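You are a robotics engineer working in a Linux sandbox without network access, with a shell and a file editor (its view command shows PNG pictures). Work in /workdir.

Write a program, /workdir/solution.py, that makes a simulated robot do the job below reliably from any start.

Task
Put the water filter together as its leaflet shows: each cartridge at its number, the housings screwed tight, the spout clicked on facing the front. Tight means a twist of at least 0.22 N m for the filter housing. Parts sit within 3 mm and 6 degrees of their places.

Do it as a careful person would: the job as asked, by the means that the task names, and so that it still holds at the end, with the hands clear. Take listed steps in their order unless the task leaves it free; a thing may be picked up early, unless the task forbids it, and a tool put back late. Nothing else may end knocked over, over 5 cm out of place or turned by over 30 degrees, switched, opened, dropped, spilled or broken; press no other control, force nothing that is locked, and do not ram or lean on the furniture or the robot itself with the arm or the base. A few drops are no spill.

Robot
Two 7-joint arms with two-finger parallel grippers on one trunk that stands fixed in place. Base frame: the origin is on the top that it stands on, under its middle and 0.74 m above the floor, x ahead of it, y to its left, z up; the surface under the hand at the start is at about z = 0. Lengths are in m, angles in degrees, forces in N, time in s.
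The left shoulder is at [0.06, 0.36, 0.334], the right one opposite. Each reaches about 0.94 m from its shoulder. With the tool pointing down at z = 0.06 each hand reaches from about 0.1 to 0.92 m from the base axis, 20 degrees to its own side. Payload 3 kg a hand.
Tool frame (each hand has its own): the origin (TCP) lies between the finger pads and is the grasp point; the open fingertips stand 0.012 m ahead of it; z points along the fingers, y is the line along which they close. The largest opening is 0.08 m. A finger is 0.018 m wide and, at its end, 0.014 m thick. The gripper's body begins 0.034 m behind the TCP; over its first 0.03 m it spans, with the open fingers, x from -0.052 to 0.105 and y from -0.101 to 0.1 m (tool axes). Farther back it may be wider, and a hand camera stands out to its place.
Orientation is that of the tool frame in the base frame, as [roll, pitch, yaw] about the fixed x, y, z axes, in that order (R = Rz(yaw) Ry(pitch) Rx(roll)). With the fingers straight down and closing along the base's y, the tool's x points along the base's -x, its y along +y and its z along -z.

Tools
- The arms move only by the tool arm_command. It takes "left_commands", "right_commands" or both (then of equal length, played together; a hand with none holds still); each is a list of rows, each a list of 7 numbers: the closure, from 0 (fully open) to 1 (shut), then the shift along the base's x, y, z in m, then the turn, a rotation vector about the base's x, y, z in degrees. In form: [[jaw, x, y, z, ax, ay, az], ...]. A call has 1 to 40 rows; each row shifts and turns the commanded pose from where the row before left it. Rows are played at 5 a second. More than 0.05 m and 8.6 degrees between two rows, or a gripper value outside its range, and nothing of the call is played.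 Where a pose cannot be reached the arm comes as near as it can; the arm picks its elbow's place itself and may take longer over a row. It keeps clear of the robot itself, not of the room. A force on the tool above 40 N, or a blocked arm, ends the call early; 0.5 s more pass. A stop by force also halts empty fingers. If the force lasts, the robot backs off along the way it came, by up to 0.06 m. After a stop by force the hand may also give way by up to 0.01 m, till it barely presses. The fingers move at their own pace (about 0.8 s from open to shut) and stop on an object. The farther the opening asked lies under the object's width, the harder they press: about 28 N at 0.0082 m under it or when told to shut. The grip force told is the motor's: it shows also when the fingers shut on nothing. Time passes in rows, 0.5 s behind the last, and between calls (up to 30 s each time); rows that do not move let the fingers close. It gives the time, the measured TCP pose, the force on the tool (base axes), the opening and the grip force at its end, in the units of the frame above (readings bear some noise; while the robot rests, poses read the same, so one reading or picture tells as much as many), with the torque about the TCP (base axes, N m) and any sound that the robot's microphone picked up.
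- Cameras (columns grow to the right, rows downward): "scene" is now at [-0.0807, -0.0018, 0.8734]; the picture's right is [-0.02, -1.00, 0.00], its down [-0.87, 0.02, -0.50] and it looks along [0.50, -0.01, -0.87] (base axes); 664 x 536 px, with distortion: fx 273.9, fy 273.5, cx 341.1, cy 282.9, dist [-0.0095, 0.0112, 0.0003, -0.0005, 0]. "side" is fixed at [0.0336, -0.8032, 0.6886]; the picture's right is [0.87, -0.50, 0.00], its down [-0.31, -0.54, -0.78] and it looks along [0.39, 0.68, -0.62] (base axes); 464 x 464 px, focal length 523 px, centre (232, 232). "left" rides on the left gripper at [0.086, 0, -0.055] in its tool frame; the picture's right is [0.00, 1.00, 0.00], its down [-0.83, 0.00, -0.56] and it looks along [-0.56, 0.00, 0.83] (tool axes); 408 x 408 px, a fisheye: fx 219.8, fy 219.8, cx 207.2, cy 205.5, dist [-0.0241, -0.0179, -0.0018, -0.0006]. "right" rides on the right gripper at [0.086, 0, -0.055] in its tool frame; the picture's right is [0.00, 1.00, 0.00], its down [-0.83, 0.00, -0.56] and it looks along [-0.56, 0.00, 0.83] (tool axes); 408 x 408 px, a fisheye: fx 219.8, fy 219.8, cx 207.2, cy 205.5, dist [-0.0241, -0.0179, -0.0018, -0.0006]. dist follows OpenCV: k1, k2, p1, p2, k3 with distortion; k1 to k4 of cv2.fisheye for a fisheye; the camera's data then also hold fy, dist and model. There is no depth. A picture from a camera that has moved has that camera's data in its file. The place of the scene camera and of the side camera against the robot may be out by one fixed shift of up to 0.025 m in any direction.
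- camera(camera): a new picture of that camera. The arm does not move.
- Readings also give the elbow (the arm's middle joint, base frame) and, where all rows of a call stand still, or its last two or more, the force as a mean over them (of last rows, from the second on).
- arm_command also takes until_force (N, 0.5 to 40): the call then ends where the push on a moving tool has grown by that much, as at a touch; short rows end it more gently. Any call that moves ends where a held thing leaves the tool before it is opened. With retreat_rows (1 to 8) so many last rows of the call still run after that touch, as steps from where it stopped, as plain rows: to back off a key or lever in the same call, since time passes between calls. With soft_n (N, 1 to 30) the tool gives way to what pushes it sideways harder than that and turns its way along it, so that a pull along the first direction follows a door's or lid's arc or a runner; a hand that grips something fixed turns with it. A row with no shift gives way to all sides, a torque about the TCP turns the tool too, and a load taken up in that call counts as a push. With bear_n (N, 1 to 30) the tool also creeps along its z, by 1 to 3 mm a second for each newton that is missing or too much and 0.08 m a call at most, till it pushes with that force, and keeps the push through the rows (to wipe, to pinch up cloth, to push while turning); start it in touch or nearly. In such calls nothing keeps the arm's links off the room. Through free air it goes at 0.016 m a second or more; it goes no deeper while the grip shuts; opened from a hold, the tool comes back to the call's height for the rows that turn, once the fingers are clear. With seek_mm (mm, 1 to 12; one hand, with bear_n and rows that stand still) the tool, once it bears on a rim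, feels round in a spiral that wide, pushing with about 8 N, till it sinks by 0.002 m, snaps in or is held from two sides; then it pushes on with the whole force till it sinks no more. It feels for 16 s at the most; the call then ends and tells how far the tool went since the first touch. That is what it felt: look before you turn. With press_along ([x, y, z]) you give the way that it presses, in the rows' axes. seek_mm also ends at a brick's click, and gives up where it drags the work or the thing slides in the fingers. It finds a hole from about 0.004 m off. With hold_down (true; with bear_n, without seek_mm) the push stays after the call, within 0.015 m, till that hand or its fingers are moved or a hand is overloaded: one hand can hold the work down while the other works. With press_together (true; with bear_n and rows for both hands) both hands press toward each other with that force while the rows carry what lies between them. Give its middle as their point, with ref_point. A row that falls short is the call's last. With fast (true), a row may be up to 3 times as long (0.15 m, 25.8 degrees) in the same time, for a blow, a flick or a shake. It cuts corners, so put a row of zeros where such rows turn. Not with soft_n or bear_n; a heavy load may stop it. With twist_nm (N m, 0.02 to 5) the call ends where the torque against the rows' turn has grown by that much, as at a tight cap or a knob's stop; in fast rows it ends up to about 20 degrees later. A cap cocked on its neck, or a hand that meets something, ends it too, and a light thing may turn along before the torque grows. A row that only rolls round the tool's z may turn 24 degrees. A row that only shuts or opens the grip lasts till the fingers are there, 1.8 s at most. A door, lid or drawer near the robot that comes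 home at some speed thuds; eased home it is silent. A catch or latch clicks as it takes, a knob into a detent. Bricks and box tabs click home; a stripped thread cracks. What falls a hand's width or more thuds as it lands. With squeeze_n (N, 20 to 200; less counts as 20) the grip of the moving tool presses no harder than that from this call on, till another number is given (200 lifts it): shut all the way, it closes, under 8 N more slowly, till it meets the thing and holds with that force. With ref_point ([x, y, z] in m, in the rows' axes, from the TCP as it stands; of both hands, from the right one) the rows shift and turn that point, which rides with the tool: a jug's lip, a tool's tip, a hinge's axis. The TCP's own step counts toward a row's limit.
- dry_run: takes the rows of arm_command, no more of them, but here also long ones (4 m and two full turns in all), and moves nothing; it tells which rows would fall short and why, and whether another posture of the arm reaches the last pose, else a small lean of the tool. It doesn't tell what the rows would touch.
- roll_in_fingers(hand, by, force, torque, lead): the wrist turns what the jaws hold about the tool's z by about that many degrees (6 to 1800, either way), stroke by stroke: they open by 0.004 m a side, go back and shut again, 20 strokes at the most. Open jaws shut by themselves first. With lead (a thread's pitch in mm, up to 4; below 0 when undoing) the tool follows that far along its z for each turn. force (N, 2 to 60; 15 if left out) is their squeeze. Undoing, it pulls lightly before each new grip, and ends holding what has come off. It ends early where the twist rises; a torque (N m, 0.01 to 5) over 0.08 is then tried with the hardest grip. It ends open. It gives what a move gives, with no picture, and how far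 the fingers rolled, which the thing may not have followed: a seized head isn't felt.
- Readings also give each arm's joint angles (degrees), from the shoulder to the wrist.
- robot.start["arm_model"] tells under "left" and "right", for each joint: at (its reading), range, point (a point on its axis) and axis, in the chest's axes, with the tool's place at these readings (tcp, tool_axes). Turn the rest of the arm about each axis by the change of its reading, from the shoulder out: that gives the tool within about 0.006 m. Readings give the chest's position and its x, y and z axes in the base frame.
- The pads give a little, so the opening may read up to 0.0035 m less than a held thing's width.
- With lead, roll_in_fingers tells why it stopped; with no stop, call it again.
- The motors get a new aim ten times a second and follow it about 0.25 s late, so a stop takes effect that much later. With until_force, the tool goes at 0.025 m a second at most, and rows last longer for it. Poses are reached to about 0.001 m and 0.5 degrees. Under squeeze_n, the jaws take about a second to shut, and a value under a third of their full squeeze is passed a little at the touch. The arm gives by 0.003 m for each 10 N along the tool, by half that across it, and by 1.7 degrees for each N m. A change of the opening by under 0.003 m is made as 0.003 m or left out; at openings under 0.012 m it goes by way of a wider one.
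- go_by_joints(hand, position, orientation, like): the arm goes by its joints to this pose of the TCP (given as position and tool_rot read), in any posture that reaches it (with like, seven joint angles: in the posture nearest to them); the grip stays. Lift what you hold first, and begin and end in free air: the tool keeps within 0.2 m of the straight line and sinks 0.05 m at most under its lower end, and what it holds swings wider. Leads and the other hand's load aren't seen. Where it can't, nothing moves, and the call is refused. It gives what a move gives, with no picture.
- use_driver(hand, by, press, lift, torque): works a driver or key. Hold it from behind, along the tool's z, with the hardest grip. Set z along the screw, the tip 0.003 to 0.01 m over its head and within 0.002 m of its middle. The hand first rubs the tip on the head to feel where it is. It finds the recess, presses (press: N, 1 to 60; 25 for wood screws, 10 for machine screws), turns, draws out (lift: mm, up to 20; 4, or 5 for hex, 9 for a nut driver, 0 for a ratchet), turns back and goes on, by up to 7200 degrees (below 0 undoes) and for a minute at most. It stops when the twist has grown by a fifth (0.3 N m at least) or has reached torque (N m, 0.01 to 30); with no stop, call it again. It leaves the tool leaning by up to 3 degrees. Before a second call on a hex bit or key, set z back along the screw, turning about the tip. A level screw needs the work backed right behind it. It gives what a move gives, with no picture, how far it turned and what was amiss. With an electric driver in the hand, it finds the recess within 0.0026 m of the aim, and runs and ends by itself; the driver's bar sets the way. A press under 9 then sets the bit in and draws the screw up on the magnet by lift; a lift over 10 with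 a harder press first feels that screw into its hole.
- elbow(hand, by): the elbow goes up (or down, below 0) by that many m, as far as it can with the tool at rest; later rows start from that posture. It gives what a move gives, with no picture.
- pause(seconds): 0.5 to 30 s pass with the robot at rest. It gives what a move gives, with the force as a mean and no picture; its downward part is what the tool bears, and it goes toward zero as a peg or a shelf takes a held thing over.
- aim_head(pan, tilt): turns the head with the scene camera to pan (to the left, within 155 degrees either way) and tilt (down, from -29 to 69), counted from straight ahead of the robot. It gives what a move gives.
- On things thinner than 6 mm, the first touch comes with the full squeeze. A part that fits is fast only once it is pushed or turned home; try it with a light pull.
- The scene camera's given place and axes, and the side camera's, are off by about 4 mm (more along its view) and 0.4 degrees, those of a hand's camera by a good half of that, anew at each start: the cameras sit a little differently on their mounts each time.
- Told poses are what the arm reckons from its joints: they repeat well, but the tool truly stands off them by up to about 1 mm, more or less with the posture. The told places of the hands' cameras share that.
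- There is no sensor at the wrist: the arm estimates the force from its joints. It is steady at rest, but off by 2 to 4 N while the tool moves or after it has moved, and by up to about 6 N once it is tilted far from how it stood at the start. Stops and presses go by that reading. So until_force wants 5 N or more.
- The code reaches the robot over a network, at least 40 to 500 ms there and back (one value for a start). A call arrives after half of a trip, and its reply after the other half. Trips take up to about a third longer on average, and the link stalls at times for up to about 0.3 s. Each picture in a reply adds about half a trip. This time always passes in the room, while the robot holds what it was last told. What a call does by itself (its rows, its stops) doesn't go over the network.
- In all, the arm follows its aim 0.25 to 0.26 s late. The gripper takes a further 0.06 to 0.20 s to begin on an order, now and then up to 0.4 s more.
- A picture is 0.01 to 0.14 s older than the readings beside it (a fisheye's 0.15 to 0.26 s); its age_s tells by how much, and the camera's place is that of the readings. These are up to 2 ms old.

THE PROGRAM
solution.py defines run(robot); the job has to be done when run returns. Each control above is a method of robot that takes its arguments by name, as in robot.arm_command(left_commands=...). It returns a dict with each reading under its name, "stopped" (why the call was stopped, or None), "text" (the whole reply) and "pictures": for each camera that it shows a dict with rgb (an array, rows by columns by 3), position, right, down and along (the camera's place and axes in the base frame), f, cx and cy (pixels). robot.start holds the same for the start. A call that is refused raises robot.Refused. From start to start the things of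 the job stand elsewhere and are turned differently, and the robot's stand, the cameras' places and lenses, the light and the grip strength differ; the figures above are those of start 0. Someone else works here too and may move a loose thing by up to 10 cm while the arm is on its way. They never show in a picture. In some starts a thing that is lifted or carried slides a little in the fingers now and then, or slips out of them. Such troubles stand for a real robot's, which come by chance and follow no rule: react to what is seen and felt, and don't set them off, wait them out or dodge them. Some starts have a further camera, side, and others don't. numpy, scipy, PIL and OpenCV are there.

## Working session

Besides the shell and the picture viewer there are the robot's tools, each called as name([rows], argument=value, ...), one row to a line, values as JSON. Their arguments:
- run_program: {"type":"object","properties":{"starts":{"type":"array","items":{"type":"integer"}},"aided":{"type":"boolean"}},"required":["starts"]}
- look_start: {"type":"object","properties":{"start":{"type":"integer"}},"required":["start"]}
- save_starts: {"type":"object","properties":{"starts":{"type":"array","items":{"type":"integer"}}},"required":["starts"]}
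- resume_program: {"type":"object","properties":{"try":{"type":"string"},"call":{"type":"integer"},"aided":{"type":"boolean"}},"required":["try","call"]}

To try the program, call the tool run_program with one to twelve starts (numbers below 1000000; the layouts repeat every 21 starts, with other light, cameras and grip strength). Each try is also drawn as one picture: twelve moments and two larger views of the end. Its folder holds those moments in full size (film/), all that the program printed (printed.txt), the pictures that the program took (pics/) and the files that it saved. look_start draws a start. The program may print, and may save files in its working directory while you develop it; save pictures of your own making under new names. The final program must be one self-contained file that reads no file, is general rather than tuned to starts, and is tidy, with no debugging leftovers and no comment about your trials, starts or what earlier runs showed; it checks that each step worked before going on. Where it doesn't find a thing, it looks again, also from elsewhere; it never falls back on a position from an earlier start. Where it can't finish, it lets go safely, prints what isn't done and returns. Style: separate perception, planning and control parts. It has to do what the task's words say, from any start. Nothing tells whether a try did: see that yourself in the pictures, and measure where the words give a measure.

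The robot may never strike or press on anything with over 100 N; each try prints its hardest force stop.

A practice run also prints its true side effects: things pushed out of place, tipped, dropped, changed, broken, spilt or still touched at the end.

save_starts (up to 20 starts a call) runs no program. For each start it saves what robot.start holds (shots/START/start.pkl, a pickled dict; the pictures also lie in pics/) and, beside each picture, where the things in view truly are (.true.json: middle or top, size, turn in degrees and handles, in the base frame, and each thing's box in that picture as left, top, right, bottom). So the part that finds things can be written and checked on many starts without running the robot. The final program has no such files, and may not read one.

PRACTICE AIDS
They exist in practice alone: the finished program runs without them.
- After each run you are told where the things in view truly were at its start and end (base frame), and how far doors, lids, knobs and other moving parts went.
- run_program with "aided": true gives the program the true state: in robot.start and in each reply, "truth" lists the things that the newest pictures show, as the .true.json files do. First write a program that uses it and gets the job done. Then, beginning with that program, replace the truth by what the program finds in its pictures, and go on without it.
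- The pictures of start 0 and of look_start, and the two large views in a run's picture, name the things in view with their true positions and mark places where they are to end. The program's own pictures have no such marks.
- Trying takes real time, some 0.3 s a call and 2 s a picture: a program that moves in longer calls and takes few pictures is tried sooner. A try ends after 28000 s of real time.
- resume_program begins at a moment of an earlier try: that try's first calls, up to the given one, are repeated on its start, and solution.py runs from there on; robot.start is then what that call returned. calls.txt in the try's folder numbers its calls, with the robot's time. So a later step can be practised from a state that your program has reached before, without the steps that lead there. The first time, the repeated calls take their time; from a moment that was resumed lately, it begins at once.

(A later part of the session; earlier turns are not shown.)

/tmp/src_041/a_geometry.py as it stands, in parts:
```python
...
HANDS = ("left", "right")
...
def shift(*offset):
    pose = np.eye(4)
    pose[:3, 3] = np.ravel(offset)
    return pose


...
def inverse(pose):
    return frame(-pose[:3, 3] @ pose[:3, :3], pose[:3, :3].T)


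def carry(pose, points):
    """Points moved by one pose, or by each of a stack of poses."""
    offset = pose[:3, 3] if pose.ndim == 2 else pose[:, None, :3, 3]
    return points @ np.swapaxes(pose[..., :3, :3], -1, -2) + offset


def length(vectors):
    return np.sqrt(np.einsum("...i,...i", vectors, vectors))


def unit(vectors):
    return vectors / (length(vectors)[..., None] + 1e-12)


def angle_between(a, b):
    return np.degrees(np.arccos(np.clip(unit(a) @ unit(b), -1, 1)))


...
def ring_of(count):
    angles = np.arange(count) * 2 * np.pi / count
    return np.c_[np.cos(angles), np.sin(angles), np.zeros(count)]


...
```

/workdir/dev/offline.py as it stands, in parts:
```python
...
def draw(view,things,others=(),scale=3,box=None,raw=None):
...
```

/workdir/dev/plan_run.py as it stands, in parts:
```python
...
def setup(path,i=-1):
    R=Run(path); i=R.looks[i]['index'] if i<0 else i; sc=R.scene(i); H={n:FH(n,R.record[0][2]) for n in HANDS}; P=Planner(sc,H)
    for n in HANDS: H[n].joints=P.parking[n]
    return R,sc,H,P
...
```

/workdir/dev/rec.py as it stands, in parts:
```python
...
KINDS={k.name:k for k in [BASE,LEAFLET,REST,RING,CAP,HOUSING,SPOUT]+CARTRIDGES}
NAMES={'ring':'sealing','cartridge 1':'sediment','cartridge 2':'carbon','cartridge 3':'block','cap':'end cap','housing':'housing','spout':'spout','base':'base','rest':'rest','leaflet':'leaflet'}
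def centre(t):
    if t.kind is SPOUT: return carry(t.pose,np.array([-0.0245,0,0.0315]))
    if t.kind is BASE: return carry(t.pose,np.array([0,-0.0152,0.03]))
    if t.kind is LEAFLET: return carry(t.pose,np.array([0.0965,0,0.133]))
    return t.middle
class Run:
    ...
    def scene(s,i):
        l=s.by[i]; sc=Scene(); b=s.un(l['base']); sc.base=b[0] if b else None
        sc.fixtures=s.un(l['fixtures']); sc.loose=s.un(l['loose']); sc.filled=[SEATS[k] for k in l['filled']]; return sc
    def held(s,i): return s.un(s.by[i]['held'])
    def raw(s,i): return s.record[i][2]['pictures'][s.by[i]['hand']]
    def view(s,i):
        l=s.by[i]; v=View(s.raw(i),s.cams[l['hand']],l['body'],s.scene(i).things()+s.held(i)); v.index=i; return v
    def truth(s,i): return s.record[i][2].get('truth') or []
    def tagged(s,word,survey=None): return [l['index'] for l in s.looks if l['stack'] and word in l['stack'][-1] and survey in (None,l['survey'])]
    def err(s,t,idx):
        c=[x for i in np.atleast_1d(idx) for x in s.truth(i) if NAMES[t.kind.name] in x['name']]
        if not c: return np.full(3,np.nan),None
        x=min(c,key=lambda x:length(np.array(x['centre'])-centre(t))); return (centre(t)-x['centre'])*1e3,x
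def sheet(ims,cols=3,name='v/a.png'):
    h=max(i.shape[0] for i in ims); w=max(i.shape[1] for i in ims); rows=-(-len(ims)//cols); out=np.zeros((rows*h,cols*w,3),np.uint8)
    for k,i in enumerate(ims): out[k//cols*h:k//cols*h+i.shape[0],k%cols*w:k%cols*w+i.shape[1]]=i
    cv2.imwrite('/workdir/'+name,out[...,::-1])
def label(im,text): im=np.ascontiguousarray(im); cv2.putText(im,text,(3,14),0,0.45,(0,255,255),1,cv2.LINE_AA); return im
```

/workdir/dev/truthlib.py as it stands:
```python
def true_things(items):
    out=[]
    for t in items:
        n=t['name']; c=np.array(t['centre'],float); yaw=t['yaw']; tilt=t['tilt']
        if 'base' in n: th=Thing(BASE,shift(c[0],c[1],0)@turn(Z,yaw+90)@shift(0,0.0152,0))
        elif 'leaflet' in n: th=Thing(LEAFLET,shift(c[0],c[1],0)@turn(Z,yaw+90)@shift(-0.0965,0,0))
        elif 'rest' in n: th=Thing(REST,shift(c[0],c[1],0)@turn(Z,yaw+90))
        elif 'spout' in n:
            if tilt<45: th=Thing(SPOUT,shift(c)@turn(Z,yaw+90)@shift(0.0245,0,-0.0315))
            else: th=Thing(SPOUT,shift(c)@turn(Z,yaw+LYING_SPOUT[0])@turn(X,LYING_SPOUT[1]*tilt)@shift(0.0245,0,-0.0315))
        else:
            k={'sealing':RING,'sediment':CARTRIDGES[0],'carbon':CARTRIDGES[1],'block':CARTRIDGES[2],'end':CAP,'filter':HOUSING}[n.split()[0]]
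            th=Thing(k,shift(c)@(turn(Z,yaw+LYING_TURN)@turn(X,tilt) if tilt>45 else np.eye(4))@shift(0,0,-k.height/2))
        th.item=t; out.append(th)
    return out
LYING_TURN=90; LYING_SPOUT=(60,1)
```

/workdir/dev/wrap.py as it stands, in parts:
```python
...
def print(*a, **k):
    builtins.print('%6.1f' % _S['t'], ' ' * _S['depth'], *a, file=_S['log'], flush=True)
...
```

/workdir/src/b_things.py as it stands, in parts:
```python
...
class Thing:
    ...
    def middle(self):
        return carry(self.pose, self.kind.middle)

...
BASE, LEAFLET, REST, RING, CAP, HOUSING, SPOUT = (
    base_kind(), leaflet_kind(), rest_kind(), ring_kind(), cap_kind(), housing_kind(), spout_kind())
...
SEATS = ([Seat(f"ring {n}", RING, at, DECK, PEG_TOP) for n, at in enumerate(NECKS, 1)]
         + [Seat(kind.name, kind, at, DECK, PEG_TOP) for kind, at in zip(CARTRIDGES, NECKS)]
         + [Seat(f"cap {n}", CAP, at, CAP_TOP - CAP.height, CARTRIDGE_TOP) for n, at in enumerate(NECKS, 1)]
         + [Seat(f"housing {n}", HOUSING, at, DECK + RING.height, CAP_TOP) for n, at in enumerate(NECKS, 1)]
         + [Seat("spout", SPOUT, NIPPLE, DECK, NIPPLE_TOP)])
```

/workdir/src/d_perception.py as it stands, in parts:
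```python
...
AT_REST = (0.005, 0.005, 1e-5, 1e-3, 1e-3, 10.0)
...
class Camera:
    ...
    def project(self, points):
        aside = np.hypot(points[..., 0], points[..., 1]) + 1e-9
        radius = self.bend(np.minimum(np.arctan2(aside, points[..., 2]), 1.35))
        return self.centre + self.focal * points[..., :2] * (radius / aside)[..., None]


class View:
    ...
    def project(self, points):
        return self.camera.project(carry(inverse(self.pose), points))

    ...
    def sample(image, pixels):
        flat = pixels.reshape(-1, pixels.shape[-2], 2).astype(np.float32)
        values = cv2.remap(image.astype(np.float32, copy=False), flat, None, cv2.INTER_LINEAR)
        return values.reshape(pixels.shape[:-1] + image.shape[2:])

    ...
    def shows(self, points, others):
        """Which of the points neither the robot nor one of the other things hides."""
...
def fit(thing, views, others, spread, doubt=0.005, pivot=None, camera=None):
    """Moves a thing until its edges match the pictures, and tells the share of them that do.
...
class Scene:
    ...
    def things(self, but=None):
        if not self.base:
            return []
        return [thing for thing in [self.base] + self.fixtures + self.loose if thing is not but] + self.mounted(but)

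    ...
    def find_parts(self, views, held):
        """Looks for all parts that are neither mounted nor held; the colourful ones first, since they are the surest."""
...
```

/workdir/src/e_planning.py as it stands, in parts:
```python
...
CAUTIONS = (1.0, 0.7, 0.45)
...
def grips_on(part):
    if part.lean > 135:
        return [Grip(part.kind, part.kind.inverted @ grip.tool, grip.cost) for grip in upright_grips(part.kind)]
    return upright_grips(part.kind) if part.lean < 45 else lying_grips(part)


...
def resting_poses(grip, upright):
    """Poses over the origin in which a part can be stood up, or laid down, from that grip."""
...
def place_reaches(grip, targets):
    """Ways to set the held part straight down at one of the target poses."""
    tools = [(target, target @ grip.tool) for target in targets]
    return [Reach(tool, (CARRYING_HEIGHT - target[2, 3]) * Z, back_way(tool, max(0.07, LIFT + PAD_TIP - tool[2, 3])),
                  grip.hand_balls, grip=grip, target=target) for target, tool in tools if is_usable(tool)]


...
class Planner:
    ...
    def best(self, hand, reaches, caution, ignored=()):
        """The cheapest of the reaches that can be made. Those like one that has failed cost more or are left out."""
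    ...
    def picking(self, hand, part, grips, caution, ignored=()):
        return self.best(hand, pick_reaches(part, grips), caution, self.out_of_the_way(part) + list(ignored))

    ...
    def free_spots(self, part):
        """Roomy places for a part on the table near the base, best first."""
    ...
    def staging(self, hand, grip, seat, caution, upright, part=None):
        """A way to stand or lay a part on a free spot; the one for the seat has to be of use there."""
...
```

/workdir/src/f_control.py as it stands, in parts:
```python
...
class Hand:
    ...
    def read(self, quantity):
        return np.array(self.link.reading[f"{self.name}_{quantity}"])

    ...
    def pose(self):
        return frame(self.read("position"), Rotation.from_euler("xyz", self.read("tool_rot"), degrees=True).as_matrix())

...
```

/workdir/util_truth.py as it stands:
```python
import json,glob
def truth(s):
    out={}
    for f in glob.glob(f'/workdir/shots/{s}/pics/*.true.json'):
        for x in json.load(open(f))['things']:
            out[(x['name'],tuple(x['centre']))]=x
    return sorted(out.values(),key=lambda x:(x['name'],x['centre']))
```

```bash
cd /workdir; cat dev/rec.py dev/q26.py dev/drops.py dev/ed.py; python3 dev/drops.py runs/042_start14 | cut -c1-220 | head -60
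```

```text
exec(open('/workdir/dev/offline.py').read())
KINDS={k.name:k for k in [BASE,LEAFLET,REST,RING,CAP,HOUSING,SPOUT]+CARTRIDGES}
NAMES={'ring':'sealing','cartridge 1':'sediment','cartridge 2':'carbon','cartridge 3':'block','cap':'end cap','housing':'housing','spout':'spout','base':'base','rest':'rest','leaflet':'leaflet'}
def centre(t):
    if t.kind is SPOUT: return carry(t.pose,np.array([-0.0245,0,0.0315]))
    if t.kind is BASE: return carry(t.pose,np.array([0,-0.0152,0.03]))
    if t.kind is LEAFLET: return carry(t.pose,np.array([0.0965,0,0.133]))
    return t.middle
class Run:
        s.path=path; s.record,s.looks=pickle.load(open(path+'/record.pkl','rb'))
        s.cams={h:Camera(s.record[0][2]['pictures'][h]) for h in HANDS}
        for l in s.looks: s.cams[l['hand']].error=l['error']
        s.by={l['index']:l for l in s.looks}
    def un(s,ts): return [Thing(KINDS[n],p.copy()) for n,p in ts]
    def scene(s,i):
        l=s.by[i]; sc=Scene(); b=s.un(l['base']); sc.base=b[0] if b else None
        sc.fixtures=s.un(l['fixtures']); sc.loose=s.un(l['loose']); sc.filled=[SEATS[k] for k in l['filled']]; return sc
    def held(s,i): return s.un(s.by[i]['held'])
    def raw(s,i): return s.record[i][2]['pictures'][s.by[i]['hand']]
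    def view(s,i):
        l=s.by[i]; v=View(s.raw(i),s.cams[l['hand']],l['body'],s.scene(i).things()+s.held(i)); v.index=i; return v
    def truth(s,i): return s.record[i][2].get('truth') or []
    def tagged(s,word,survey=None): return [l['index'] for l in s.looks if l['stack'] and word in l['stack'][-1] and survey in (None,l['survey'])]
    def err(s,t,idx):
        c=[x for i in np.atleast_1d(idx) for x in s.truth(i) if NAMES[t.kind.name] in x['name']]
        if not c: return np.full(3,np.nan),None
        x=min(c,key=lambda x:length(np.array(x['centre'])-centre(t))); return (centre(t)-x['centre'])*1e3,x
def sheet(ims,cols=3,name='v/a.png'):
    h=max(i.shape[0] for i in ims); w=max(i.shape[1] for i in ims); rows=-(-len(ims)//cols); out=np.zeros((rows*h,cols*w,3),np.uint8)
    for k,i in enumerate(ims): out[k//cols*h:k//cols*h+i.shape[0],k%cols*w:k%cols*w+i.shape[1]]=i
    cv2.imwrite('/workdir/'+name,out[...,::-1])
def label(im,text): im=np.ascontiguousarray(im); cv2.putText(im,text,(3,14),0,0.45,(0,255,255),1,cv2.LINE_AA); return im
exec(open('/workdir/dev/rec.py').read())
ims=[]
for run in ('runs/042_start14','runs/042_start19','runs/042_start18'):
    r=Run(run); n=0
    for l in r.looks:
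        i=l['index']
        if not (l['stack'] and (l['stack'][-1].startswith('survey') and l['tool'][2,3]<0.25 and l['survey']>1 or l['stack'][-1].startswith(('pick_up cap','insert cap')))): continue
        v=None
        for x in r.truth(i):
            if 'end cap' in x['name'] and x['tilt']>30:
                v=v or r.view(i); c=np.array(x['centre']); p=v.project(c[None])[0].round().astype(int); d=length(v.pose[:3,3]-c); h=int(220*0.035/d)
                if d>0.36 or not (10<p[0]<400 and 10<p[1]<400): continue
                im=np.pad(r.raw(i)['rgb'],((200,200),(200,200),(0,0)))[p[1]+200-h:p[1]+200+h,p[0]+200-h:p[0]+200+h]
                ims.append((run,label(cv2.resize(im,(150,150),interpolation=cv2.INTER_CUBIC),'%d %.2f t%d'%(i,d,x['tilt']))))
    del r
out=[]
for run in sorted(set(a for a,b in ims)):
    mine=[b for a,b in ims if a==run]; out+=[mine[k] for k in np.unique(np.linspace(0,len(mine)-1,16 if '14' in run else 8).astype(int))]
sheet(out,8)
# one line a drop: where it fell, how it lay by the next survey, what was found, what went wrong after
import sys,re
for run in sys.argv[1:]:
    print('==',run); L=open(run+'/log.txt').read().split('\n'); out=None; kind=None
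    def flush():
        if out: print(' '.join(out))
    for n,l in enumerate(L):
        m=re.match(r' *([\d.]+) +(.*)',l)
        if not m: continue
        t,s=m.groups()
        if s.startswith('> complete'): flush(); out=None; seat=s[11:]; kind=seat if 'cartridge' in seat else seat.split()[0]; looked=False; ev=[]
        elif s.startswith('DROP'): out=(out or [])+['%4.0f %s %s'%(float(t),seat,s.split()[1])]; looked=False
        elif s.startswith('= find_parts') and out and not looked:
            looked=True; k=n+1; found=[]
            while not re.match(r' *[\d.]+ ',L[k]):
                x=re.match(r' *(.*?) at \[(.*?)\] lean ([\d.]+).*?(?:err \[(.*?)\] true tilt (\d+))?',L[k]); y=re.search(r'err \[(.*?)\] true tilt (\d+)',L[k])
                if x and x[1]==kind and y:
                    p=[round(float(v)) for v in x[2].split()]; e=sum(float(v)**2 for v in y[1].split())**.5
                    if e>3 or abs(float(x[3])-int(y[2]))>5 or int(y[2])>3 or p[2]>{'ring':22,'cap':8}.get(kind,53): found.append('z%d l%.0f/%s e%.0f'%(p[2],float(x[3]),y[2],e))
                k+=1
            out.append('['+'; '.join(found)+']')
        elif s.startswith('> rake'): (out or []).append('RAKE')
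        elif s.startswith('> set_down'): (out or []).append('STAGE')
        elif s.startswith('SKIP'): out=(out or ['     '+seat])+['SKIP']
        elif re.match(r'(ring \d|cartridge \d|cap \d|housing \d|spout|Stopped|Clearing up): ',s) and 'on purpose' not in s or 'Traceback' in s:
            msg=re.sub(r'^[^:]*: ','',s); msg=re.sub(r'stopped.*hand\): |the |;.*','',msg)[:34]
            out=out or ['%4.0f %s'%(float(t),seat)]
            if out[-1].startswith('<'+msg): out[-1]+='+'
            else: out.append('<'+msg+'>')
    flush()
import re
def edit(path, pairs):
    s = open(path).read()
    for old, new in pairs:
        if isinstance(old, tuple):
            a = s.index(old[0]); b = s.index(old[1], a) if old[1] else len(s); s = s[:a] + new + s[b:]
        else:
            assert s.count(old) == 1, (path, s.count(old), old); s = s.replace(old, new)
    open(path, 'w').write(s)
== runs/042_start14
  97 ring 1 down []
 229 ring 2 down []
 363 ring 3 travel <part is not on its seat> [] <no ring is within reach>+++ SKIP
 581 cartridge 1 lift [z17 l90/86 e3] STAGE RAKE <cartridge 1 has moved> STAGE
 780 cartridge 2 travel [z16 l93/90 e1] RAKE RAKE RAKE RAKE RAKE RAKE <part could not be got into a grip > RAKE RAKE STAGE
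1574 cartridge 3 travel [z17 l90/90 e1] STAGE
1740 cap 1 travel [z7 l0/180 e1; z8 l20/0 e2]
1843 cap 2 <there is no room around cap> 1867 cap 2 travel [z7 l0/180 e0; z7 l0/180 e1] <part does not go on>
2156 cap 3 <no cap is within reach> [z7 l0/180 e1] 2232 cap 3 travel [z45 l0/180 e1] <part does not go on> <no cap is within reach>++ SKIP
2462 housing 1 <Traceback (most recent call last):>
```

```bash
cd /workdir; export OPENBLAS_NUM_THREADS=1; timeout 500 python3 dev/q26.py; cat dev/offline.py | head -50
```

```text
import pickle,sys,time,glob,os
sys.path.insert(0,'/workdir'); sys.path.insert(0,'/workdir/dev')
from util_truth import truth
for f in sorted(glob.glob('/workdir/src/[a-z]_*.py')): exec(compile(open(f).read(),f,'exec'))
exec(open('/workdir/dev/truthlib.py').read())
np.set_printoptions(precision=3,suppress=True,linewidth=170)
def all_balls(start,reading,hand):
    out=[]
    for h in HANDS:
        arm=Arm(h,start); m,r=arm.placed_balls(reading[h+'_joint angles'],np.zeros((0,4)))
        out.append(np.c_[m[0],r])
        T=frame(reading[h+'_position'],Rotation.from_euler('xyz',reading[h+'_tool_rot'],degrees=True).as_matrix())
        b=np.vstack([HAND_BALLS,finger_balls(reading[h+'_finger_gap'])]); out.append(np.c_[carry(T,b[:,:3]),b[:,3]])
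        out.append(STAND_BALLS+(*arm.shoulder[:2],0,0))
    return np.vstack(out+[POST_BALLS])
def load_run(path):
    D=pickle.load(open(path+'/shots.pkl','rb')); things=true_things(D['truth']); cams={}
    for s in D['shots']:
        cam=cams.setdefault(s['hand'],Camera(s['picture']))
        s['view']=View(s['picture'],cam,all_balls(D['start'],s['reading'],s['hand']),[t for t in things if t.kind in (BASE,LEAFLET)] if s['tag']!='survey' else [])
    return D['shots'],things,cams
def draw(view,things,others=(),scale=3,box=None,raw=None):
    im=(np.clip(view.rgb*100,0,255)).astype(np.uint8) if raw is None else raw.copy(); im[~view.open]//=2
    im=cv2.resize(im,None,fx=scale,fy=scale,interpolation=cv2.INTER_CUBIC)
    for t in things:
        p=visible_edges(t,view,[o for o in others if o is not t and o.kind is not t.kind or length(o.middle-t.middle)>0.02])[0]
        if len(p):
            for q in (view.project(p)+0.5)*scale-0.5: cv2.circle(im,(int(round(q[0]*4)),int(round(q[1]*4))),4,(255,255,0),-1,cv2.LINE_AA,2)
    if box is not None:
        c=(view.project(box[0])*scale).astype(int); h=box[1]*scale; im=np.pad(im,((h,h),(h,h),(0,0))); c=np.clip(c,0,408*scale); im=im[c[1]:c[1]+2*h,c[0]:c[0]+2*h]
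    return np.ascontiguousarray(im)
import vis
def residuals(thing,views,others,reach=2.5):
    """per edge-sample residual in mm (outward positive) using groups"""
    out=[]
    for v in views:
        points,tangents,outward,tones=visible_edges(thing,v,others)
        if not len(points): continue
        pixels=v.project(points); sl=np.stack([v.project(points+1e-5*a)-pixels for a in np.eye(3)],-1)/1e-5
        n=unit(np.einsum("npx,nx->np",sl,tangents))[:,::-1]*(1,-1); pulls=np.einsum("np,npx->nx",n,sl); sg=np.sign(np.sum(pulls*outward,1,keepdims=True)); n=n*sg; pulls=pulls*sg
        o,c=edge_offsets(v,pixels,n,tones,reach)
        out.append(np.c_[o/np.sum(pulls*outward,1)*1e3,c,o])
    return np.vstack(out) if out else np.zeros((0,3))
def with_edges(kind,edges):
    k=copy.copy(kind); k.edges=edges; return k
```

View /workdir/v/a.png

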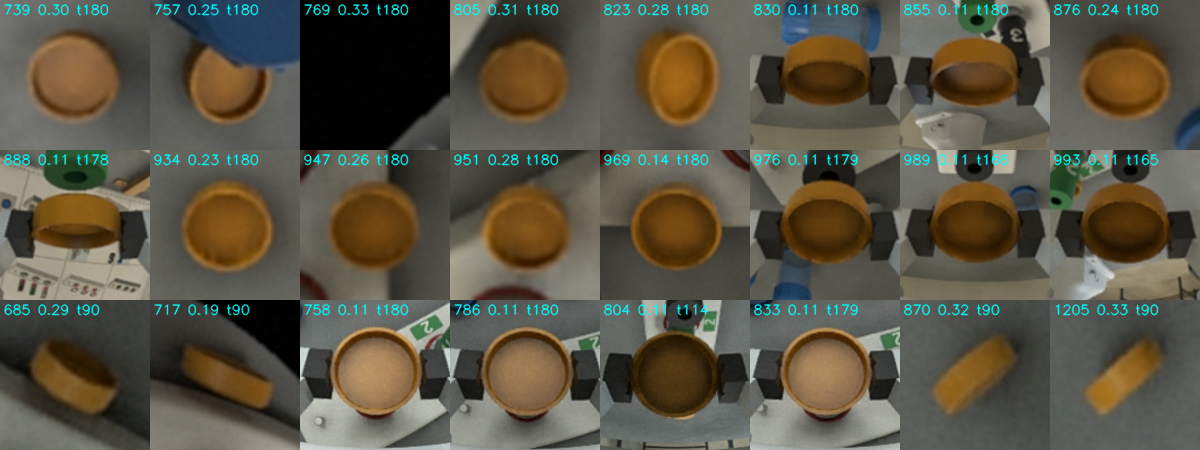

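```bash
cd /workdir; export OPENBLAS_NUM_THREADS=1; cat > dev/q27.py <<'E'
exec(open('/workdir/dev/rec.py').read())
def relief(thing, view, known):
    eye = carry(inverse(thing.pose), view.pose[:3, 3]); h=thing.kind.height
    z = h*(eye[2]>0); sight=eye-z*Z
    cos=abs(unit(sight)[2])
    spokes=ring_of(36); pts=carry(thing.pose, spokes*np.array([0.0182,0.017,0.016,0.015,0.0135,0.012,0.009])[:,None,None]+z*Z)
    ok=view.shows(pts.reshape(-1,3),known).reshape(pts.shape[:2]).all(0)
    sh=np.log(view.sample(view.rgb[...,0],view.project(pts))+0.05)
    far=ok&(spokes@unit(sight*(1,1,0))<0.1)
    if far.sum()<6: return None
    s=sh[:,far]
    return z>0,cos,length(sight),np.median(np.ptp(s[1:],axis=0)),np.median(np.abs(np.diff(s[1:],axis=0)).sum(0)), np.median(s[:2].max(0)-s[2:5].min(0))
rows=[]
for run in sys.argv[1:]:
    r=Run(run)
    for l in r.looks:
        i=l['index']; sc=r.scene(i); caps=[t for t in sc.loose+r.held(i) if t.kind is CAP]
        if not caps or not l['stack'] or not ('cap' in l['stack'][-1] or 'survey' in l['stack'][-1]): continue
        v=None
        for t in caps:
            e,x=r.err(t,i)
            if x is None or length(e)>5 or length(t.middle-l['tool'][:3,3])>0.33: continue
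            if 30<x['tilt']<150: continue
            v=v or r.view(i); others=[o for o in sc.things() if o is not t]
            t2,sup=fit(t,[v],others,AT_REST if t in sc.loose else (0.001,0.001,0.001,1,1,1),0.003)
            q=relief(t2,v,others)
            if q: rows.append((x['tilt']>90,)+q+(i,int(run[-2:].strip('t'))))
    del r
rows=np.array(rows,float); np.save('/tmp/relief.npy',rows)
for lo,hi in ((0,0.15),(0.15,0.22),(0.22,0.3),(0.3,0.45)):
  for c0,c1 in ((0.2,0.5),(0.5,0.8),(0.8,1.01)):
    for o in (0,1):
        m=rows[(rows[:,0]==o)&(rows[:,3]>lo)&(rows[:,3]<=hi)&(rows[:,2]>c0)&(rows[:,2]<=c1)]
        if len(m): print('d',lo,hi,'cos',c0,c1,'open' if o else 'shut',len(m),*[np.percentile(m[:,k],[0,10,50,90,100]) for k in (4,6)])
E
timeout 570 python3 dev/q27.py runs/042_start1{4,5,6,7,8,9}
```

```text
d 0 0.15 cos 0.2 0.5 shut 3 [0.037 0.039 0.049 0.052 0.052] [-0.015 -0.01   0.008  0.015  0.017]
d 0 0.15 cos 0.2 0.5 open 3 [0.156 0.164 0.196 0.401 0.452] [0.144 0.148 0.163 0.401 0.461]
d 0 0.15 cos 0.5 0.8 shut 40 [0.027 0.04  0.062 0.097 0.103] [-0.068 -0.029 -0.008  0.017  0.031]
d 0 0.15 cos 0.5 0.8 open 17 [0.26  0.279 0.314 0.449 0.534] [0.19  0.213 0.285 0.411 0.464]
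d 0 0.15 cos 0.8 1.01 shut 23 [0.016 0.021 0.051 0.137 0.161] [-0.031 -0.029 -0.01   0.006  0.008]
d 0 0.15 cos 0.8 1.01 open 13 [0.269 0.58  0.605 0.684 0.693] [0.428 0.618 0.686 0.747 0.769]
d 0.15 0.22 cos 0.5 0.8 open 1 [0.673 0.673 0.673 0.673 0.673] [0.525 0.525 0.525 0.525 0.525]
d 0.15 0.22 cos 0.8 1.01 shut 7 [0.015 0.017 0.024 0.085 0.097] [-0.059 -0.038 -0.01  -0.003  0.   ]
d 0.22 0.3 cos 0.2 0.5 shut 6 [0.059 0.074 0.143 0.198 0.227] [-0.086 -0.074 -0.04  -0.023 -0.022]
d 0.22 0.3 cos 0.5 0.8 shut 6 [0.036 0.038 0.057 0.075 0.081] [-0.046 -0.042 -0.032 -0.022 -0.02 ]
d 0.22 0.3 cos 0.5 0.8 open 3 [0.207 0.208 0.212 0.273 0.288] [0.198 0.205 0.234 0.303 0.32 ]
d 0.22 0.3 cos 0.8 1.01 shut 41 [0.023 0.026 0.041 0.105 0.262] [-0.144 -0.063 -0.024 -0.008 -0.006]
d 0.22 0.3 cos 0.8 1.01 open 8 [0.144 0.151 0.205 0.54  0.566] [0.137 0.14  0.213 0.603 0.607]
d 0.3 0.45 cos 0.2 0.5 shut 1 [0.158 0.158 0.158 0.158 0.158] [-0.057 -0.057 -0.057 -0.057 -0.057]
d 0.3 0.45 cos 0.5 0.8 shut 33 [0.037 0.047 0.076 0.183 0.257] [-0.109 -0.085 -0.037 -0.023 -0.02 ]
d 0.3 0.45 cos 0.5 0.8 open 4 [0.083 0.093 0.122 0.133 0.136] [-0.004  0.018  0.072  0.082  0.085]
d 0.3 0.45 cos 0.8 1.01 shut 23 [0.034 0.038 0.108 0.35  0.427] [-0.167 -0.122 -0.057 -0.021 -0.017]
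```

```bash
cd /workdir; cat dev/sub.py dev/brief.sh dev/plan_run.py; python3 dev/drops.py runs/042_start1{5,6,7,8,9} | cut -c1-260
```

```text
import glob
def sub(old, new, count=1):
    hits=[p for p in sorted(glob.glob('/workdir/src/[a-z]_*.py')) if old in open(p).read()]
    assert len(hits)==1, (hits, old)
    s=open(hits[0]).read(); assert count!=1 or s.count(old)==1, ('ambiguous', old); open(hits[0],'w').write(s.replace(old,new))
def between(start, end, new):
    hits=[p for p in sorted(glob.glob('/workdir/src/[a-z]_*.py')) if start in open(p).read()]
    assert len(hits)==1, (hits, start)
    s=open(hits[0]).read(); assert s.count(start)==1,('ambiguous',start); i=s.index(start); j=s.index(end,i+len(start)) if end else len(s)
    open(hits[0],'w').write(s[:i]+new+s[j:])
#!/bin/bash
# the log without the single calls, but with stops
grep -vE '^ *[0-9.]+ +\. #' "$1/log.txt" | sed -E 's/ q \[[^]]*\]//; s/ +/ /g' | grep -vE "> (pick_up|insert|secure|lower)|track_base" | cut -c1-${2:-170}
# the planner on a scene that a run has recorded:  plan_run.py run [look index | -1] [seat count]
exec(open('/workdir/dev/rec.py').read())
class FH:
    def __init__(s,n,start): s.arm=Arm(n,start); s.load=None; s.gap=0.05; s.name=n
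def sh(a): return '<%s %s tilt %.0f yaw %.0f c%.0f>' % (a.hand[0], (a.tool[:3, 3] * 1e3).round(), angle_between(-a.tool[:3, 2], Z) * np.sign(a.tool[2, 0] + 1e-9), heading(-a.tool[:2, 0]), a.cost)
def setup(path,i=-1):
    R=Run(path); i=R.looks[i]['index'] if i<0 else i; sc=R.scene(i); H={n:FH(n,R.record[0][2]) for n in HANDS}; P=Planner(sc,H)
    for n in HANDS: H[n].joints=P.parking[n]
    return R,sc,H,P
def play(sc,H,P,count=13):
    for seat in [s for s in SEATS if s not in sc.filled][:count]:
        t0=time.time(); line=[]
        try:
            for k in range(5):
                r=P.next_pick(seat); h=H[r.hand]
                for n in HANDS:
                    if n!=r.hand: H[n].joints=P.parking[n]
                n1=len(P.route(r.hand,r.joints)); h.joints=r.joints; sc.loose.remove(r.part); h.load=Thing(r.part.kind,inverse(r.grip.tool))
                p,seated=P.next_place(r.hand,seat); n2=len(P.route(r.hand,p.joints)); h.joints=p.joints; h.load=None
                line.append('%s%s %s%d -> %s%d'%(r.part.kind.name,' LYING' if r.part.lean>45 else '',sh(r),n1,sh(p),n2))
                if seated: break
                sc.loose.append(Thing(r.part.kind,p.target)); line[-1]+=" STAGED" if p.target[2,2]>0.5 else " RELAID"
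        except Setback as e: line.append('FAIL %s'%e); [setattr(h,'load',None) for h in H.values()]
        sc.filled.append(seat)
        print('  ',seat.name,'%.1fs'%(time.time()-t0),'\n        '.join(line),flush=True)
if __name__=='__main__' and len(sys.argv)>1:
    R,sc,H,P=setup(sys.argv[1],int(sys.argv[2]) if len(sys.argv)>2 else -1); play(sc,H,P,int(sys.argv[3]) if len(sys.argv)>3 else 13)
== runs/042_start15
  92 ring 1 lift []
 244 ring 2 lift []
 379 ring 3 lift []
 502 cartridge 1 travel [z17 l90/90 e0] STAGE
 676 cartridge 2 travel [z17 l90/90 e0] STAGE STAGE
 881 cartridge 3 down []
 978 cap 1 travel []
1104 cap 2 lift []
1315 housing 1 lift [z26 l90/90 e1; z26 l90/90 e1]
1773 housing 3 lift [z26 l90/90 e1] STAGE <right arm cannot make its reach> STAGE <housing is not down and tight>
2165 spout lift [z13 l94/95 e3] STAGE STAGE STAGE STAGE
== runs/042_start16
  99 ring 1 lift []
 239 ring 2 lift []
 388 ring 3 lift [] <right arm was held thing left tool>
 618 cartridge 1 lift []
 756 cartridge 2 down []
 855 cartridge 3 down []
 941 cap 1 <cap has moved>  965 cap 1 lift [z7 l21/0 e3; z6 l18/0 e3; z8 l20/0 e2]
1074 cap 2 <cap has moved> <right hand was force on tool chang> <left hand was force on tool change> [z9 l31/0 e2; z7 l27/0 e1] <cap has moved>
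1196 cap 3 <no cap is within reach> []
1334 housing 1 <right hand was held thing left too> [z26 l90/90 e1]
1774 housing 3 travel [z26 l90/90 e5]
2002 spout travel [z13 l94/95 e3]
== runs/042_start17
 108 ring 1 travel []
 276 ring 2 travel [z2 l0/67 e27]
 397 ring 3 <no ring is within reach> [z2 l0/67 e26] <no ring is within reach> RAKE RAKE RAKE RAKE RAKE RAKE <part could not be got into a grip > RAKE RAKE RAKE RAKE RAKE RAKE <part could not be got into a grip > RAKE RAKE RAKE RAKE RAKE RAKE <part could not b
2659 cartridge 1 lift []
2809 cartridge 2 lift [z17 l90/90 e0] STAGE
3013 cartridge 3 lift [z17 l90/90 e0] RAKE RAKE STAGE <left arm cannot make its reach> STAGE <go_by_joints was refused: it found> RAKE <there is no place for cartridge 3> STAGE <cartridge 3 did not reach table> STAGE
3606 cap 1 lift [z10 l24/0 e3; z9 l21/0 e2]
3778 cap 3 <there is no room around cap>+ <cap has moved> [] 3867 cap 3 lift [z8 l25/0 e2] <cap has moved> <there is no room around cap> SKIP
3996 housing 1 lift [z26 l90/90 e1; z26 l90/90 e0]
4282 housing 2 travel [z26 l90/90 e1] STAGE STAGE STAGE STAGE STAGE STAGE <part could not be got into a grip > STAGE <housing has moved>
4832 housing 3 <no housing is within reach> [] <no housing is within reach>++++ SKIP
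5020 spout lift [z13 l94/95 e3] <spout is no longer where it was> STAGE STAGE STAGE STAGE STAGE STAGE <part could not be got into a grip > STAGE STAGE STAGE STAGE
== runs/042_start18
  89 ring 1 lift []
 235 ring 2 travel [z25 l66/66 e1]
 757 ring 3 lift
 807 cartridge 1 <left hand was held thing left tool> []  881 cartridge 1 travel [z65 l10/0 e8]
1003 cartridge 2 lift [z17 l90/90 e1]
1134 cartridge 3 travel [z17 l90/90 e1]
1358 cap 3 travel [] STAGE
1500 housing 1 lift [z58 l1/0 e6]
1712 housing 2 travel [z26 l90/90 e1]
2170 spout lift [z13 l94/95 e26] RAKE RAKE RAKE RAKE RAKE RAKE <part could not be got into a grip > RAKE RAKE RAKE RAKE RAKE RAKE <part could not be got into a grip > RAKE RAKE RAKE RAKE RAKE RAKE <part could not be got into a grip > RAKE RAKE STAGE STAGE STAG
== runs/042_start19
  96 ring 1 travel [z50 l19/20 e2]
 248 ring 2 travel [z6 l8/8 e1]
 387 ring 3 lift []
 538 cartridge 1 lift []
 680 cartridge 2 down [z17 l90/90 e1] STAGE RAKE RAKE RAKE RAKE STAGE <part could not be got into a grip > <cartridge 2 has moved> STAGE <go_by_joints was refused: it found> STAGE
1299 cartridge 3 lift []
1478 cap 2 travel [z20 l90/90 e0; z9 l24/0 e2]
1697 cap 3 <part does not go on>++ [] <part does not go on>++ SKIP STAGE
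2155 housing 1 lift []
2576 housing 3 travel [z26 l90/90 e1]
2809 spout down [] <no spout is within reach>++++ SKIP
```

```bash
cd /workdir; dev/brief.sh runs/042_start17 200 | awk '($1>4300 && $1<4440) || ($1>4690 && $1<4850)' | grep -E "next_p|housing|track " | cut -c1-170 | head -40; echo; dev/brief.sh runs/042_start15 200 | awk '$1>2165' | grep -E "next_p|spout" | cut -c1-190 | head -40
```

```text
4316.6 = next_pick <right [ 325.1 -267.4 28.9] tilt 18 yaw -19 cost 138> (8.3s)
4348.2 = track housing at [ 329.7 -268.6 26. ] lean 90.0 | err [-0.3 -0.6 -0. ] true tilt 90 (0.2s)
4352.3 = track housing at [ 329.8 -268.3 26. ] lean 90.0 | err [-0.2 -0.3 -0. ] true tilt 90 (0.2s)
4360.7 = check_load in tool [-3.9 0.3 1. ] [54.4 -0.3] housing at [ 374.9 -284.4 176.7] lean 90.5 | err [-0.1 -0.4 -0.3] true tilt 90 (0.1s)
4360.7 = next_place <right [ 436.8 -221.2 28.2] tilt 18 yaw 15 cost 61> False (0.2s)
4363.3 = check_load in tool [-4. 0.2 0.3] [54.4 -0.3] housing at [ 441. -219.9 170.4] lean 90.2 | err [-0. 0.1 0.4] true tilt 90 (0.1s)
4373.6 = next_pick <left [ 405.9 -229.2 28.7] tilt 24 yaw -165 cost 248> (9.3s)
4391.5 = track housing at [ 439.1 -220.3 26. ] lean 90.0 | err [-0.9 0.7 0. ] true tilt 90 (0.2s)
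4395.9 = track housing at [ 439.6 -220.7 26. ] lean 90.0 | err [-0.4 0.3 0. ] true tilt 90 (0.2s)
4404.6 = check_load in tool [30.7 -0.4 17.1] [-52.6 0.4] housing at [ 374.6 -238.7 175.6] lean 90.1 | err [-1.4 -0.7 -0.4] true tilt 90 (0.1s)
4404.6 = next_place <left [ 405. -220.1 29.4] tilt 23 yaw 180 cost 114> False (0.2s)
4407.2 = check_load in tool [30.4 -0.1 16.6] [-52.6 0.1] housing at [ 440. -219.7 170.2] lean 90.3 | err [-1. 0.3 0.2] true tilt 90 (0.1s)
4417.7 = next_pick <left [ 403.9 -221. 28.7] tilt 24 yaw -180 cost 192> (9.7s)
4428.7 = track housing at [ 440.8 -219.4 26. ] lean 90.0 | err [-1.2 0.6 -0. ] true tilt 90 (0.2s)
4433.2 = track housing at [ 440.9 -219.3 26. ] lean 90.0 | err [-1.1 0.7 0. ] true tilt 90 (0.2s)
4691.8 = check_load in tool [-0.2 -0.2 39.2] [ 0.3 -0. ] housing at [ 370.6 -224. 201.8] lean 0.2 | err [ 0.6 -0. -0.2] true tilt 0 (0.2s)
4691.8 = next_place <right [269.3 21.5 134.2] tilt 0 yaw 105 cost 71> True (0.1s)
4694.6 = check_load in tool [-0.1 -1.4 39. ] [ 0.1 -0.3] housing at [269.6 21.6 221.7] lean 0.5 | err [ 0.6 -0.4 -0.3] true tilt 0 (0.1s)
4696.9 = check_load in tool [ 0.3 -0.4 39.5] [ 0. -0.6] housing at [270.2 21.3 211.1] lean 0.5 | err [1.2 0.3 0.1] true tilt 0 (0.2s)
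4712.9 > screw housing 2
4831.7 > complete housing 3
4831.7 housing 3: no housing is within reach

 spout at [383.5 34.1 31.5] lean 0.0 yaw -95.3 | err [-1.5 0.1 0.5] true tilt 0 yaw -96.0 (48.5s)
 spout at [385.1 34.6 31.5] lean 0.0 yaw -95.8 | err [0.1 0.6 0.5] true tilt 0 yaw -96.0 (34.6s)
 spout at [383.8 33.7 31.5] lean 0.0 yaw -96.8 | err [-1.2 -0.3 0.5] true tilt 0 yaw -96.0 (33.8s)
 spout at [384.5 34.1 31.5] lean 0.0 yaw -96.3 | err [-0.5 0.1 0.5] true tilt 0 yaw -96.0 (27.4s)
 spout at [385.3 34.6 31.5] lean 0.0 yaw -95.9 | err [0.3 0.6 0.5] true tilt 0 yaw -96.0 (32.9s)
 spout at [385. 34.5 31.5] lean 0.0 yaw -96.7 | err [0. 0.5 0.5] true tilt 0 yaw -96.0 (31.6s)
 spout at [ 516.7 -185.7 31.5] lean 0.0 yaw 17.1 | err [0.7 1.3 0.5] true tilt 0 yaw 16.0 (31.0s)
 spout at [ 512.3 -187.4 31.5] lean 0.0 yaw 15.0 | err [-3.7 -0.4 0.5] true tilt 0 yaw 16.0 (25.7s)
 spout at [ 515. -187.2 31.5] lean 0.0 yaw 17.1 | err [-1. -0.2 0.5] true tilt 0 yaw 16.0 (24.4s)
 spout at [ 516.6 -186.4 31.5] lean 0.0 yaw 16.3 | err [0.6 0.6 0.5] true tilt 0 yaw 16.0 (22.1s)
 spout at [ 514.7 -187.2 31.5] lean 0.0 yaw 17.2 | err [-1.3 -0.2 0.5] true tilt 0 yaw 16.0 (18.1s)
 spout at [ 512.9 -187.1 31.5] lean 0.0 yaw 15.1 | err [-3.1 -0.1 0.5] true tilt 0 yaw 16.0 (8.8s)
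2165.2 DROP lift spout at [ 537.2 -181. 95.1]
2165.2 spout: dropped on purpose
 spout at [ 523.9 -234.3 12.8] lean 94.0 yaw 13.3 | err [-1.1 -0.3 2.8] true tilt 95 yaw 137.0 (10.0s)
2186.8 = next_pick <right [ 549.1 -234.6 19.2] tilt -28 yaw 103 cost 268> (1.6s)
2204.2 = track spout at [ 523.6 -234.4 12.8] lean 94.0 yaw 14.1 | err [-1.4 -0.4 2.8] true tilt 95 yaw 137.0 (0.8s)
2208.2 = track spout at [ 524.5 -233.4 12.8] lean 94.0 yaw 14.4 | err [-0.5 0.6 2.8] true tilt 95 yaw 137.0 (0.8s)
2215.7 = check_load in tool [0. 0.1 6.2] [53.1 -0.7] spout at [ 543.3 -315.1 160.3] lean 95.7 yaw 14.3 | err [ 0.3 -2.1 0.3] true tilt 95 yaw 137.0 (0.1s)
2215.7 = next_place <right [ 462.5 -161.3 18.4] tilt -27 yaw 131 cost 133> False (0.2s)
2217.4 = check_load in tool [1.6 0.3 6.3] [52.5 -0.7] spout at [ 443.6 -178. 167. ] lean 92.5 yaw 45.4 | err [ 2.6 -2. 0. ] true tilt 93 yaw -151.0 (0.1s)
2226.4 = next_pick <right [ 464. -165.1 19.2] tilt -28 yaw 135 cost 234> (1.6s)
2229.1 = track spout at [ 441.3 -180.3 12.8] lean 94.0 yaw 47.5 | err [ 2.3 -3.3 2.8] true tilt 95 yaw 168.0 (0.7s)
2232.9 = track spout at [ 437.4 -176.6 12.8] lean 94.0 yaw 44.9 | err [-1.6 0.4 2.8] true tilt 95 yaw 168.0 (0.2s)
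2239.7 = check_load in tool [0.1 0.2 6.8] [52.9 0.1] spout at [ 495.7 -234.8 160. ] lean 95.2 yaw 44.4 | err [ 0.7 -1.8 -0. ] true tilt 95 yaw 169.0 (0.2s)
2239.7 = next_place <right [ 462.7 -161.4 18.8] tilt -27 yaw 132 cost 139> False (0.2s)
2241.3 = check_load in tool [0.4 0.1 6.9] [52.8 0.1] spout at [ 443. -177.2 167.8] lean 93.6 yaw 45.0 | err [ 1. -2.2 -0.2] true tilt 94 yaw -145.0 (0.2s)
2249.9 = next_pick <right [ 464.4 -164.3 19.2] tilt -28 yaw 135 cost 234> (1.6s)
2252.5 = track spout at [ 438.6 -178.4 12.8] lean 94.0 yaw 46.6 | err [-1.4 -1.4 2.8] true tilt 95 yaw 168.0 (0.2s)
2255.8 = track spout at [ 438.6 -176.9 12.8] lean 94.0 yaw 45.4 | err [-1.4 0.1 2.8] true tilt 95 yaw 168.0 (0.9s)
2263.3 = check_load in tool [0.6 0.1 6.4] [52.9 0. ] spout at [ 496.8 -235.4 160.4] lean 94.9 yaw 44.9 | err [ 0.8 -2.4 0.4] true tilt 95 yaw 168.0 (0.1s)
2263.3 = next_place <right [ 462.3 -161.1 18.7] tilt -28 yaw 132 cost 142> False (0.2s)
2264.9 = check_load in tool [1.3 0.2 6.4] [52.6 0.1] spout at [ 442.5 -177.9 167.5] lean 93.3 yaw 45.0 | err [ 1.5 -1.9 -0.5] true tilt 94 yaw -144.0 (0.1s)
2273.7 = next_pick <right [ 464.5 -164.6 19.2] tilt -28 yaw 135 cost 234> (1.5s)
2276.3 = track spout at [ 439.8 -178.3 12.8] lean 94.0 yaw 47.8 | err [-0.2 -1.3 2.8] true tilt 95 yaw 168.0 (0.1s)
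2279.6 = track spout at [ 438.2 -177.3 12.8] lean 94.0 yaw 45.3 | err [-1.8 -0.3 2.8] true tilt 95 yaw 168.0 (0.9s)
2287.9 = check_load in tool [-0.5 0. 7.5] [52.7 -0.2] spout at [ 495.9 -235.2 160. ] lean 95.0 yaw 44.7 | err [ 0.9 -2.2 -0. ] true tilt 95 yaw 167.0 (0.1s)
2287.9 = next_place <right [ 460.9 -166.7 34.9] tilt 67 yaw -82 cost 255> False (1.2s)
2295.3 = check_load in tool [-1.8 -0.3 8.8] [52.6 -0.3] spout at [ 483.2 -152.4 200.4] lean 0.0 yaw -163.9 | err [0.2 0.6 0.4] true tilt 0 yaw -164.0 (0.2s)
2305.6 = next_pick <right [ 457. -159.2 43.8] tilt 40 yaw 150 cost 472> (1.4s)
```

```bash
cd /workdir; export OPENBLAS_NUM_THREADS=1; cat > dev/q28.py <<'E'
import sys; sys.argv=sys.argv[:1]
exec(open('/workdir/dev/plan_run.py').read())
R=Run('runs/042_start17')
idx=[l['index'] for l in R.looks if 4425<R.record[l['index']][2]['time_s']<4432][0]
R,sc,H,P=setup('runs/042_start17',idx)
print(sc.base.middle,[(t.kind.name,t.middle,round(t.lean)) for t in sc.loose],[s.name for s in sc.filled])
part=[t for t in sc.loose if t.kind is HOUSING and t.middle[1]<-0.2 and t.lean>45][0]; seat=SEATS[10]
print('spots',P.free_spots(part))
for c in CAUTIONS:
    P.seatings={}
    for hand in HANDS:
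        for g in grips_on(part):
            if resting_poses(g,True) and abs(g.tool[2,1])<0.01:
                p=P.picking(hand,part,[g],c)
                if p: print(c,hand,round(angle_between(-g.tool[:3,2],Z)),sh(p),P.staging(hand,g,seat,c,True,part) is not None,[P.best(hand,place_reaches(g,[shift(s)@q for q in resting_poses(g,True)]),c,[part]) is not None for s in P.free_spots(part)])
E
timeout 570 python3 dev/q28.py;  dev/brief.sh runs/042_start17 200 | awk '($1>4600 && $1<4700)' | grep -E "next_p|housing [0-9]:" | cut -c1-170 | head
```

```text
4607.9 = next_pick <right [ 439.4 -219.9 91. ] tilt 0 yaw 60 cost 152> (1.8s)
4621.6 housing 2: the housing has moved
4653.4 = next_pick <right [ 370.9 -223.2 91. ] tilt -0 yaw 90 cost 192> (2.2s)
4691.8 = next_place <right [269.3 21.5 134.2] tilt 0 yaw 105 cost 71> True (0.1s)Traceback (most recent call last):
  File "/workdir/dev/q28.py", line 4, in <module>
    idx=[l['index'] for l in R.looks if 4425<R.record[l['index']][2]['time_s']<4432][0]
                                             ~~~~~~~~~~~~~~~~~~~~~~~^^^^^^^^^^
KeyError: 'time_s'
```

```bash
cd /workdir; export OPENBLAS_NUM_THREADS=1; cat >> dev/rec.py <<'E'
def look_at(R,t):
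    now=0
    for i,(n,k,rep) in enumerate(R.record):
        if isinstance(rep,dict): now=rep.get('time_s',now)
        if i in R.by and now>=t: return i
E
sed -i 's/^idx=.*/idx=look_at(R,4430); del R/' dev/q28.py; timeout 570 python3 dev/q28.py
```

```text
[0.27  0.021 0.03 ] [('spout', array([ 0.416, -0.029,  0.031]), 0), ('housing', array([ 0.441, -0.219,  0.026]), 90)] ['ring 1', 'ring 2', 'ring 3', 'cartridge 1', 'cartridge 2', 'cartridge 3', 'cap 1', 'cap 2', 'cap 3', 'housing 1']
spots [array([ 0.44, -0.22,  0.  ]), array([ 0.32, -0.28,  0.  ]), array([ 0.4, -0.3,  0. ]), array([ 0.52, -0.24,  0.  ]), array([0.34, 0.4 , 0.  ]), array([ 0.34, -0.36,  0.  ])]
1.0 left 66 <l [ 406. -219.   29.] tilt -24 yaw -0 c241> True [True, False, False, False, True, True]
1.0 left 66 <l [ 406. -219.   29.] tilt 24 yaw 180 c225> True [False, False, True, False, True, False]
1.0 left 66 <l [ 406. -219.   29.] tilt 26 yaw -176 c336> True [False, False, True, False, True, True]
1.0 right 66 <r [ 406. -220.   29.] tilt -26 yaw -4 c438> True [True, True, True, True, False, True]
1.0 right 66 <r [ 406. -219.   29.] tilt 24 yaw 180 c313> True [True, True, True, True, False, True]
0.7 left 66 <l [ 406. -219.   29.] tilt -24 yaw -0 c232> True [True, False, False, False, True, True]
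0.7 left 66 <l [ 406. -220.   29.] tilt -26 yaw -4 c326> True [True, True, False, True, True, True]
0.7 left 66 <l [ 406. -219.   29.] tilt 24 yaw 180 c214> True [False, False, True, False, True, True]
0.7 left 66 <l [ 406. -219.   29.] tilt 26 yaw -176 c336> True [False, False, True, False, True, True]
0.7 left 66 <l [ 406. -220.   29.] tilt 26 yaw 176 c314> True [True, False, True, False, True, True]
0.7 right 66 <r [ 406. -220.   29.] tilt -26 yaw -4 c438> True [True, True, True, True, False, True]
0.7 right 66 <r [ 406. -219.   29.] tilt 24 yaw 180 c313> True [True, True, True, True, False, True]
0.45 left 66 <l [ 406. -219.   29.] tilt -24 yaw -0 c232> True [True, False, True, True, True, True]
0.45 left 66 <l [ 406. -220.   29.] tilt -26 yaw -4 c300> True [True, True, True, True, True, True]
0.45 left 66 <l [ 406. -219.   29.] tilt 24 yaw 180 c214> True [False, False, True, False, True, True]
0.45 left 66 <l [ 406. -219.   29.] tilt 26 yaw -176 c336> True [False, False, True, False, True, True]
0.45 left 66 <l [ 406. -220.   29.] tilt 26 yaw 176 c287> True [True, False, True, False, True, True]
0.45 right 66 <r [ 406. -220.   29.] tilt -26 yaw -4 c438> True [True, True, True, True, True, True]
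0.45 right 66 <r [ 406. -219.   29.] tilt 24 yaw 180 c313> True [True, True, True, True, True, True]
```

```bash
cd /workdir; export OPENBLAS_NUM_THREADS=1; cat > dev/q29.py <<'E'
# crops of a kind around its true place in the looks of one survey, with what the search finds:  run time kind
exec(open('/workdir/dev/rec.py').read())
R=Run(sys.argv[1]); i0=look_at(R,float(sys.argv[2])); kind=KINDS[sys.argv[3]]; sv=R.by[i0]['survey']
idx=R.tagged('survey',sv); views=[R.view(i) for i in idx]; sc=R.scene(idx[-1]); sc.fallen={kind}
t0=time.time(); sc.find_parts(views,[]); print('%.0fs'%(time.time()-t0),idx)
tr={x['name']+str(np.round(x['centre'],2)):x for i in idx for x in R.truth(i) if NAMES[kind.name] in x['name']}
for x in tr.values(): print('true',x['centre'],x['tilt'],x['yaw'])
mine=[t for t in sc.loose if t.kind is kind]
for t in mine: print('found',centre(t),round(t.lean),R.err(t,idx)[0])
x=max(tr.values(),key=lambda x:x['tilt']); c=np.array(x['centre']); ims=[]
for v in views:
    p=v.project(c[None])[0]
    if 0<p[0]<408 and 0<p[1]<408:
        h=int(np.clip(220*0.07/length(v.pose[:3,3]-c),25,80))
        ims.append(label(cv2.resize(draw(v,mine,sc.things(),4,(c,h),R.raw(v.index)['rgb']),(300,300),interpolation=cv2.INTER_AREA),str(v.index)))
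sheet(ims[:8],4)
E
timeout 570 python3 dev/q29.py runs/042_start17 279 ring
```

```text
27s [123, 125, 127, 129, 132, 134, 137]
true [0.261, 0.238, 0.021] 0 -87.0
true [0.292, 0.168, 0.025] 67 -129.0
true [0.269, 0.112, 0.041] 0 -83.0
found [0.261 0.238 0.021] 0 [ 0.014  0.251 -0.5  ]
found [0.289 0.154 0.003] 0 [ -3.381 -13.672 -22.5  ]
```

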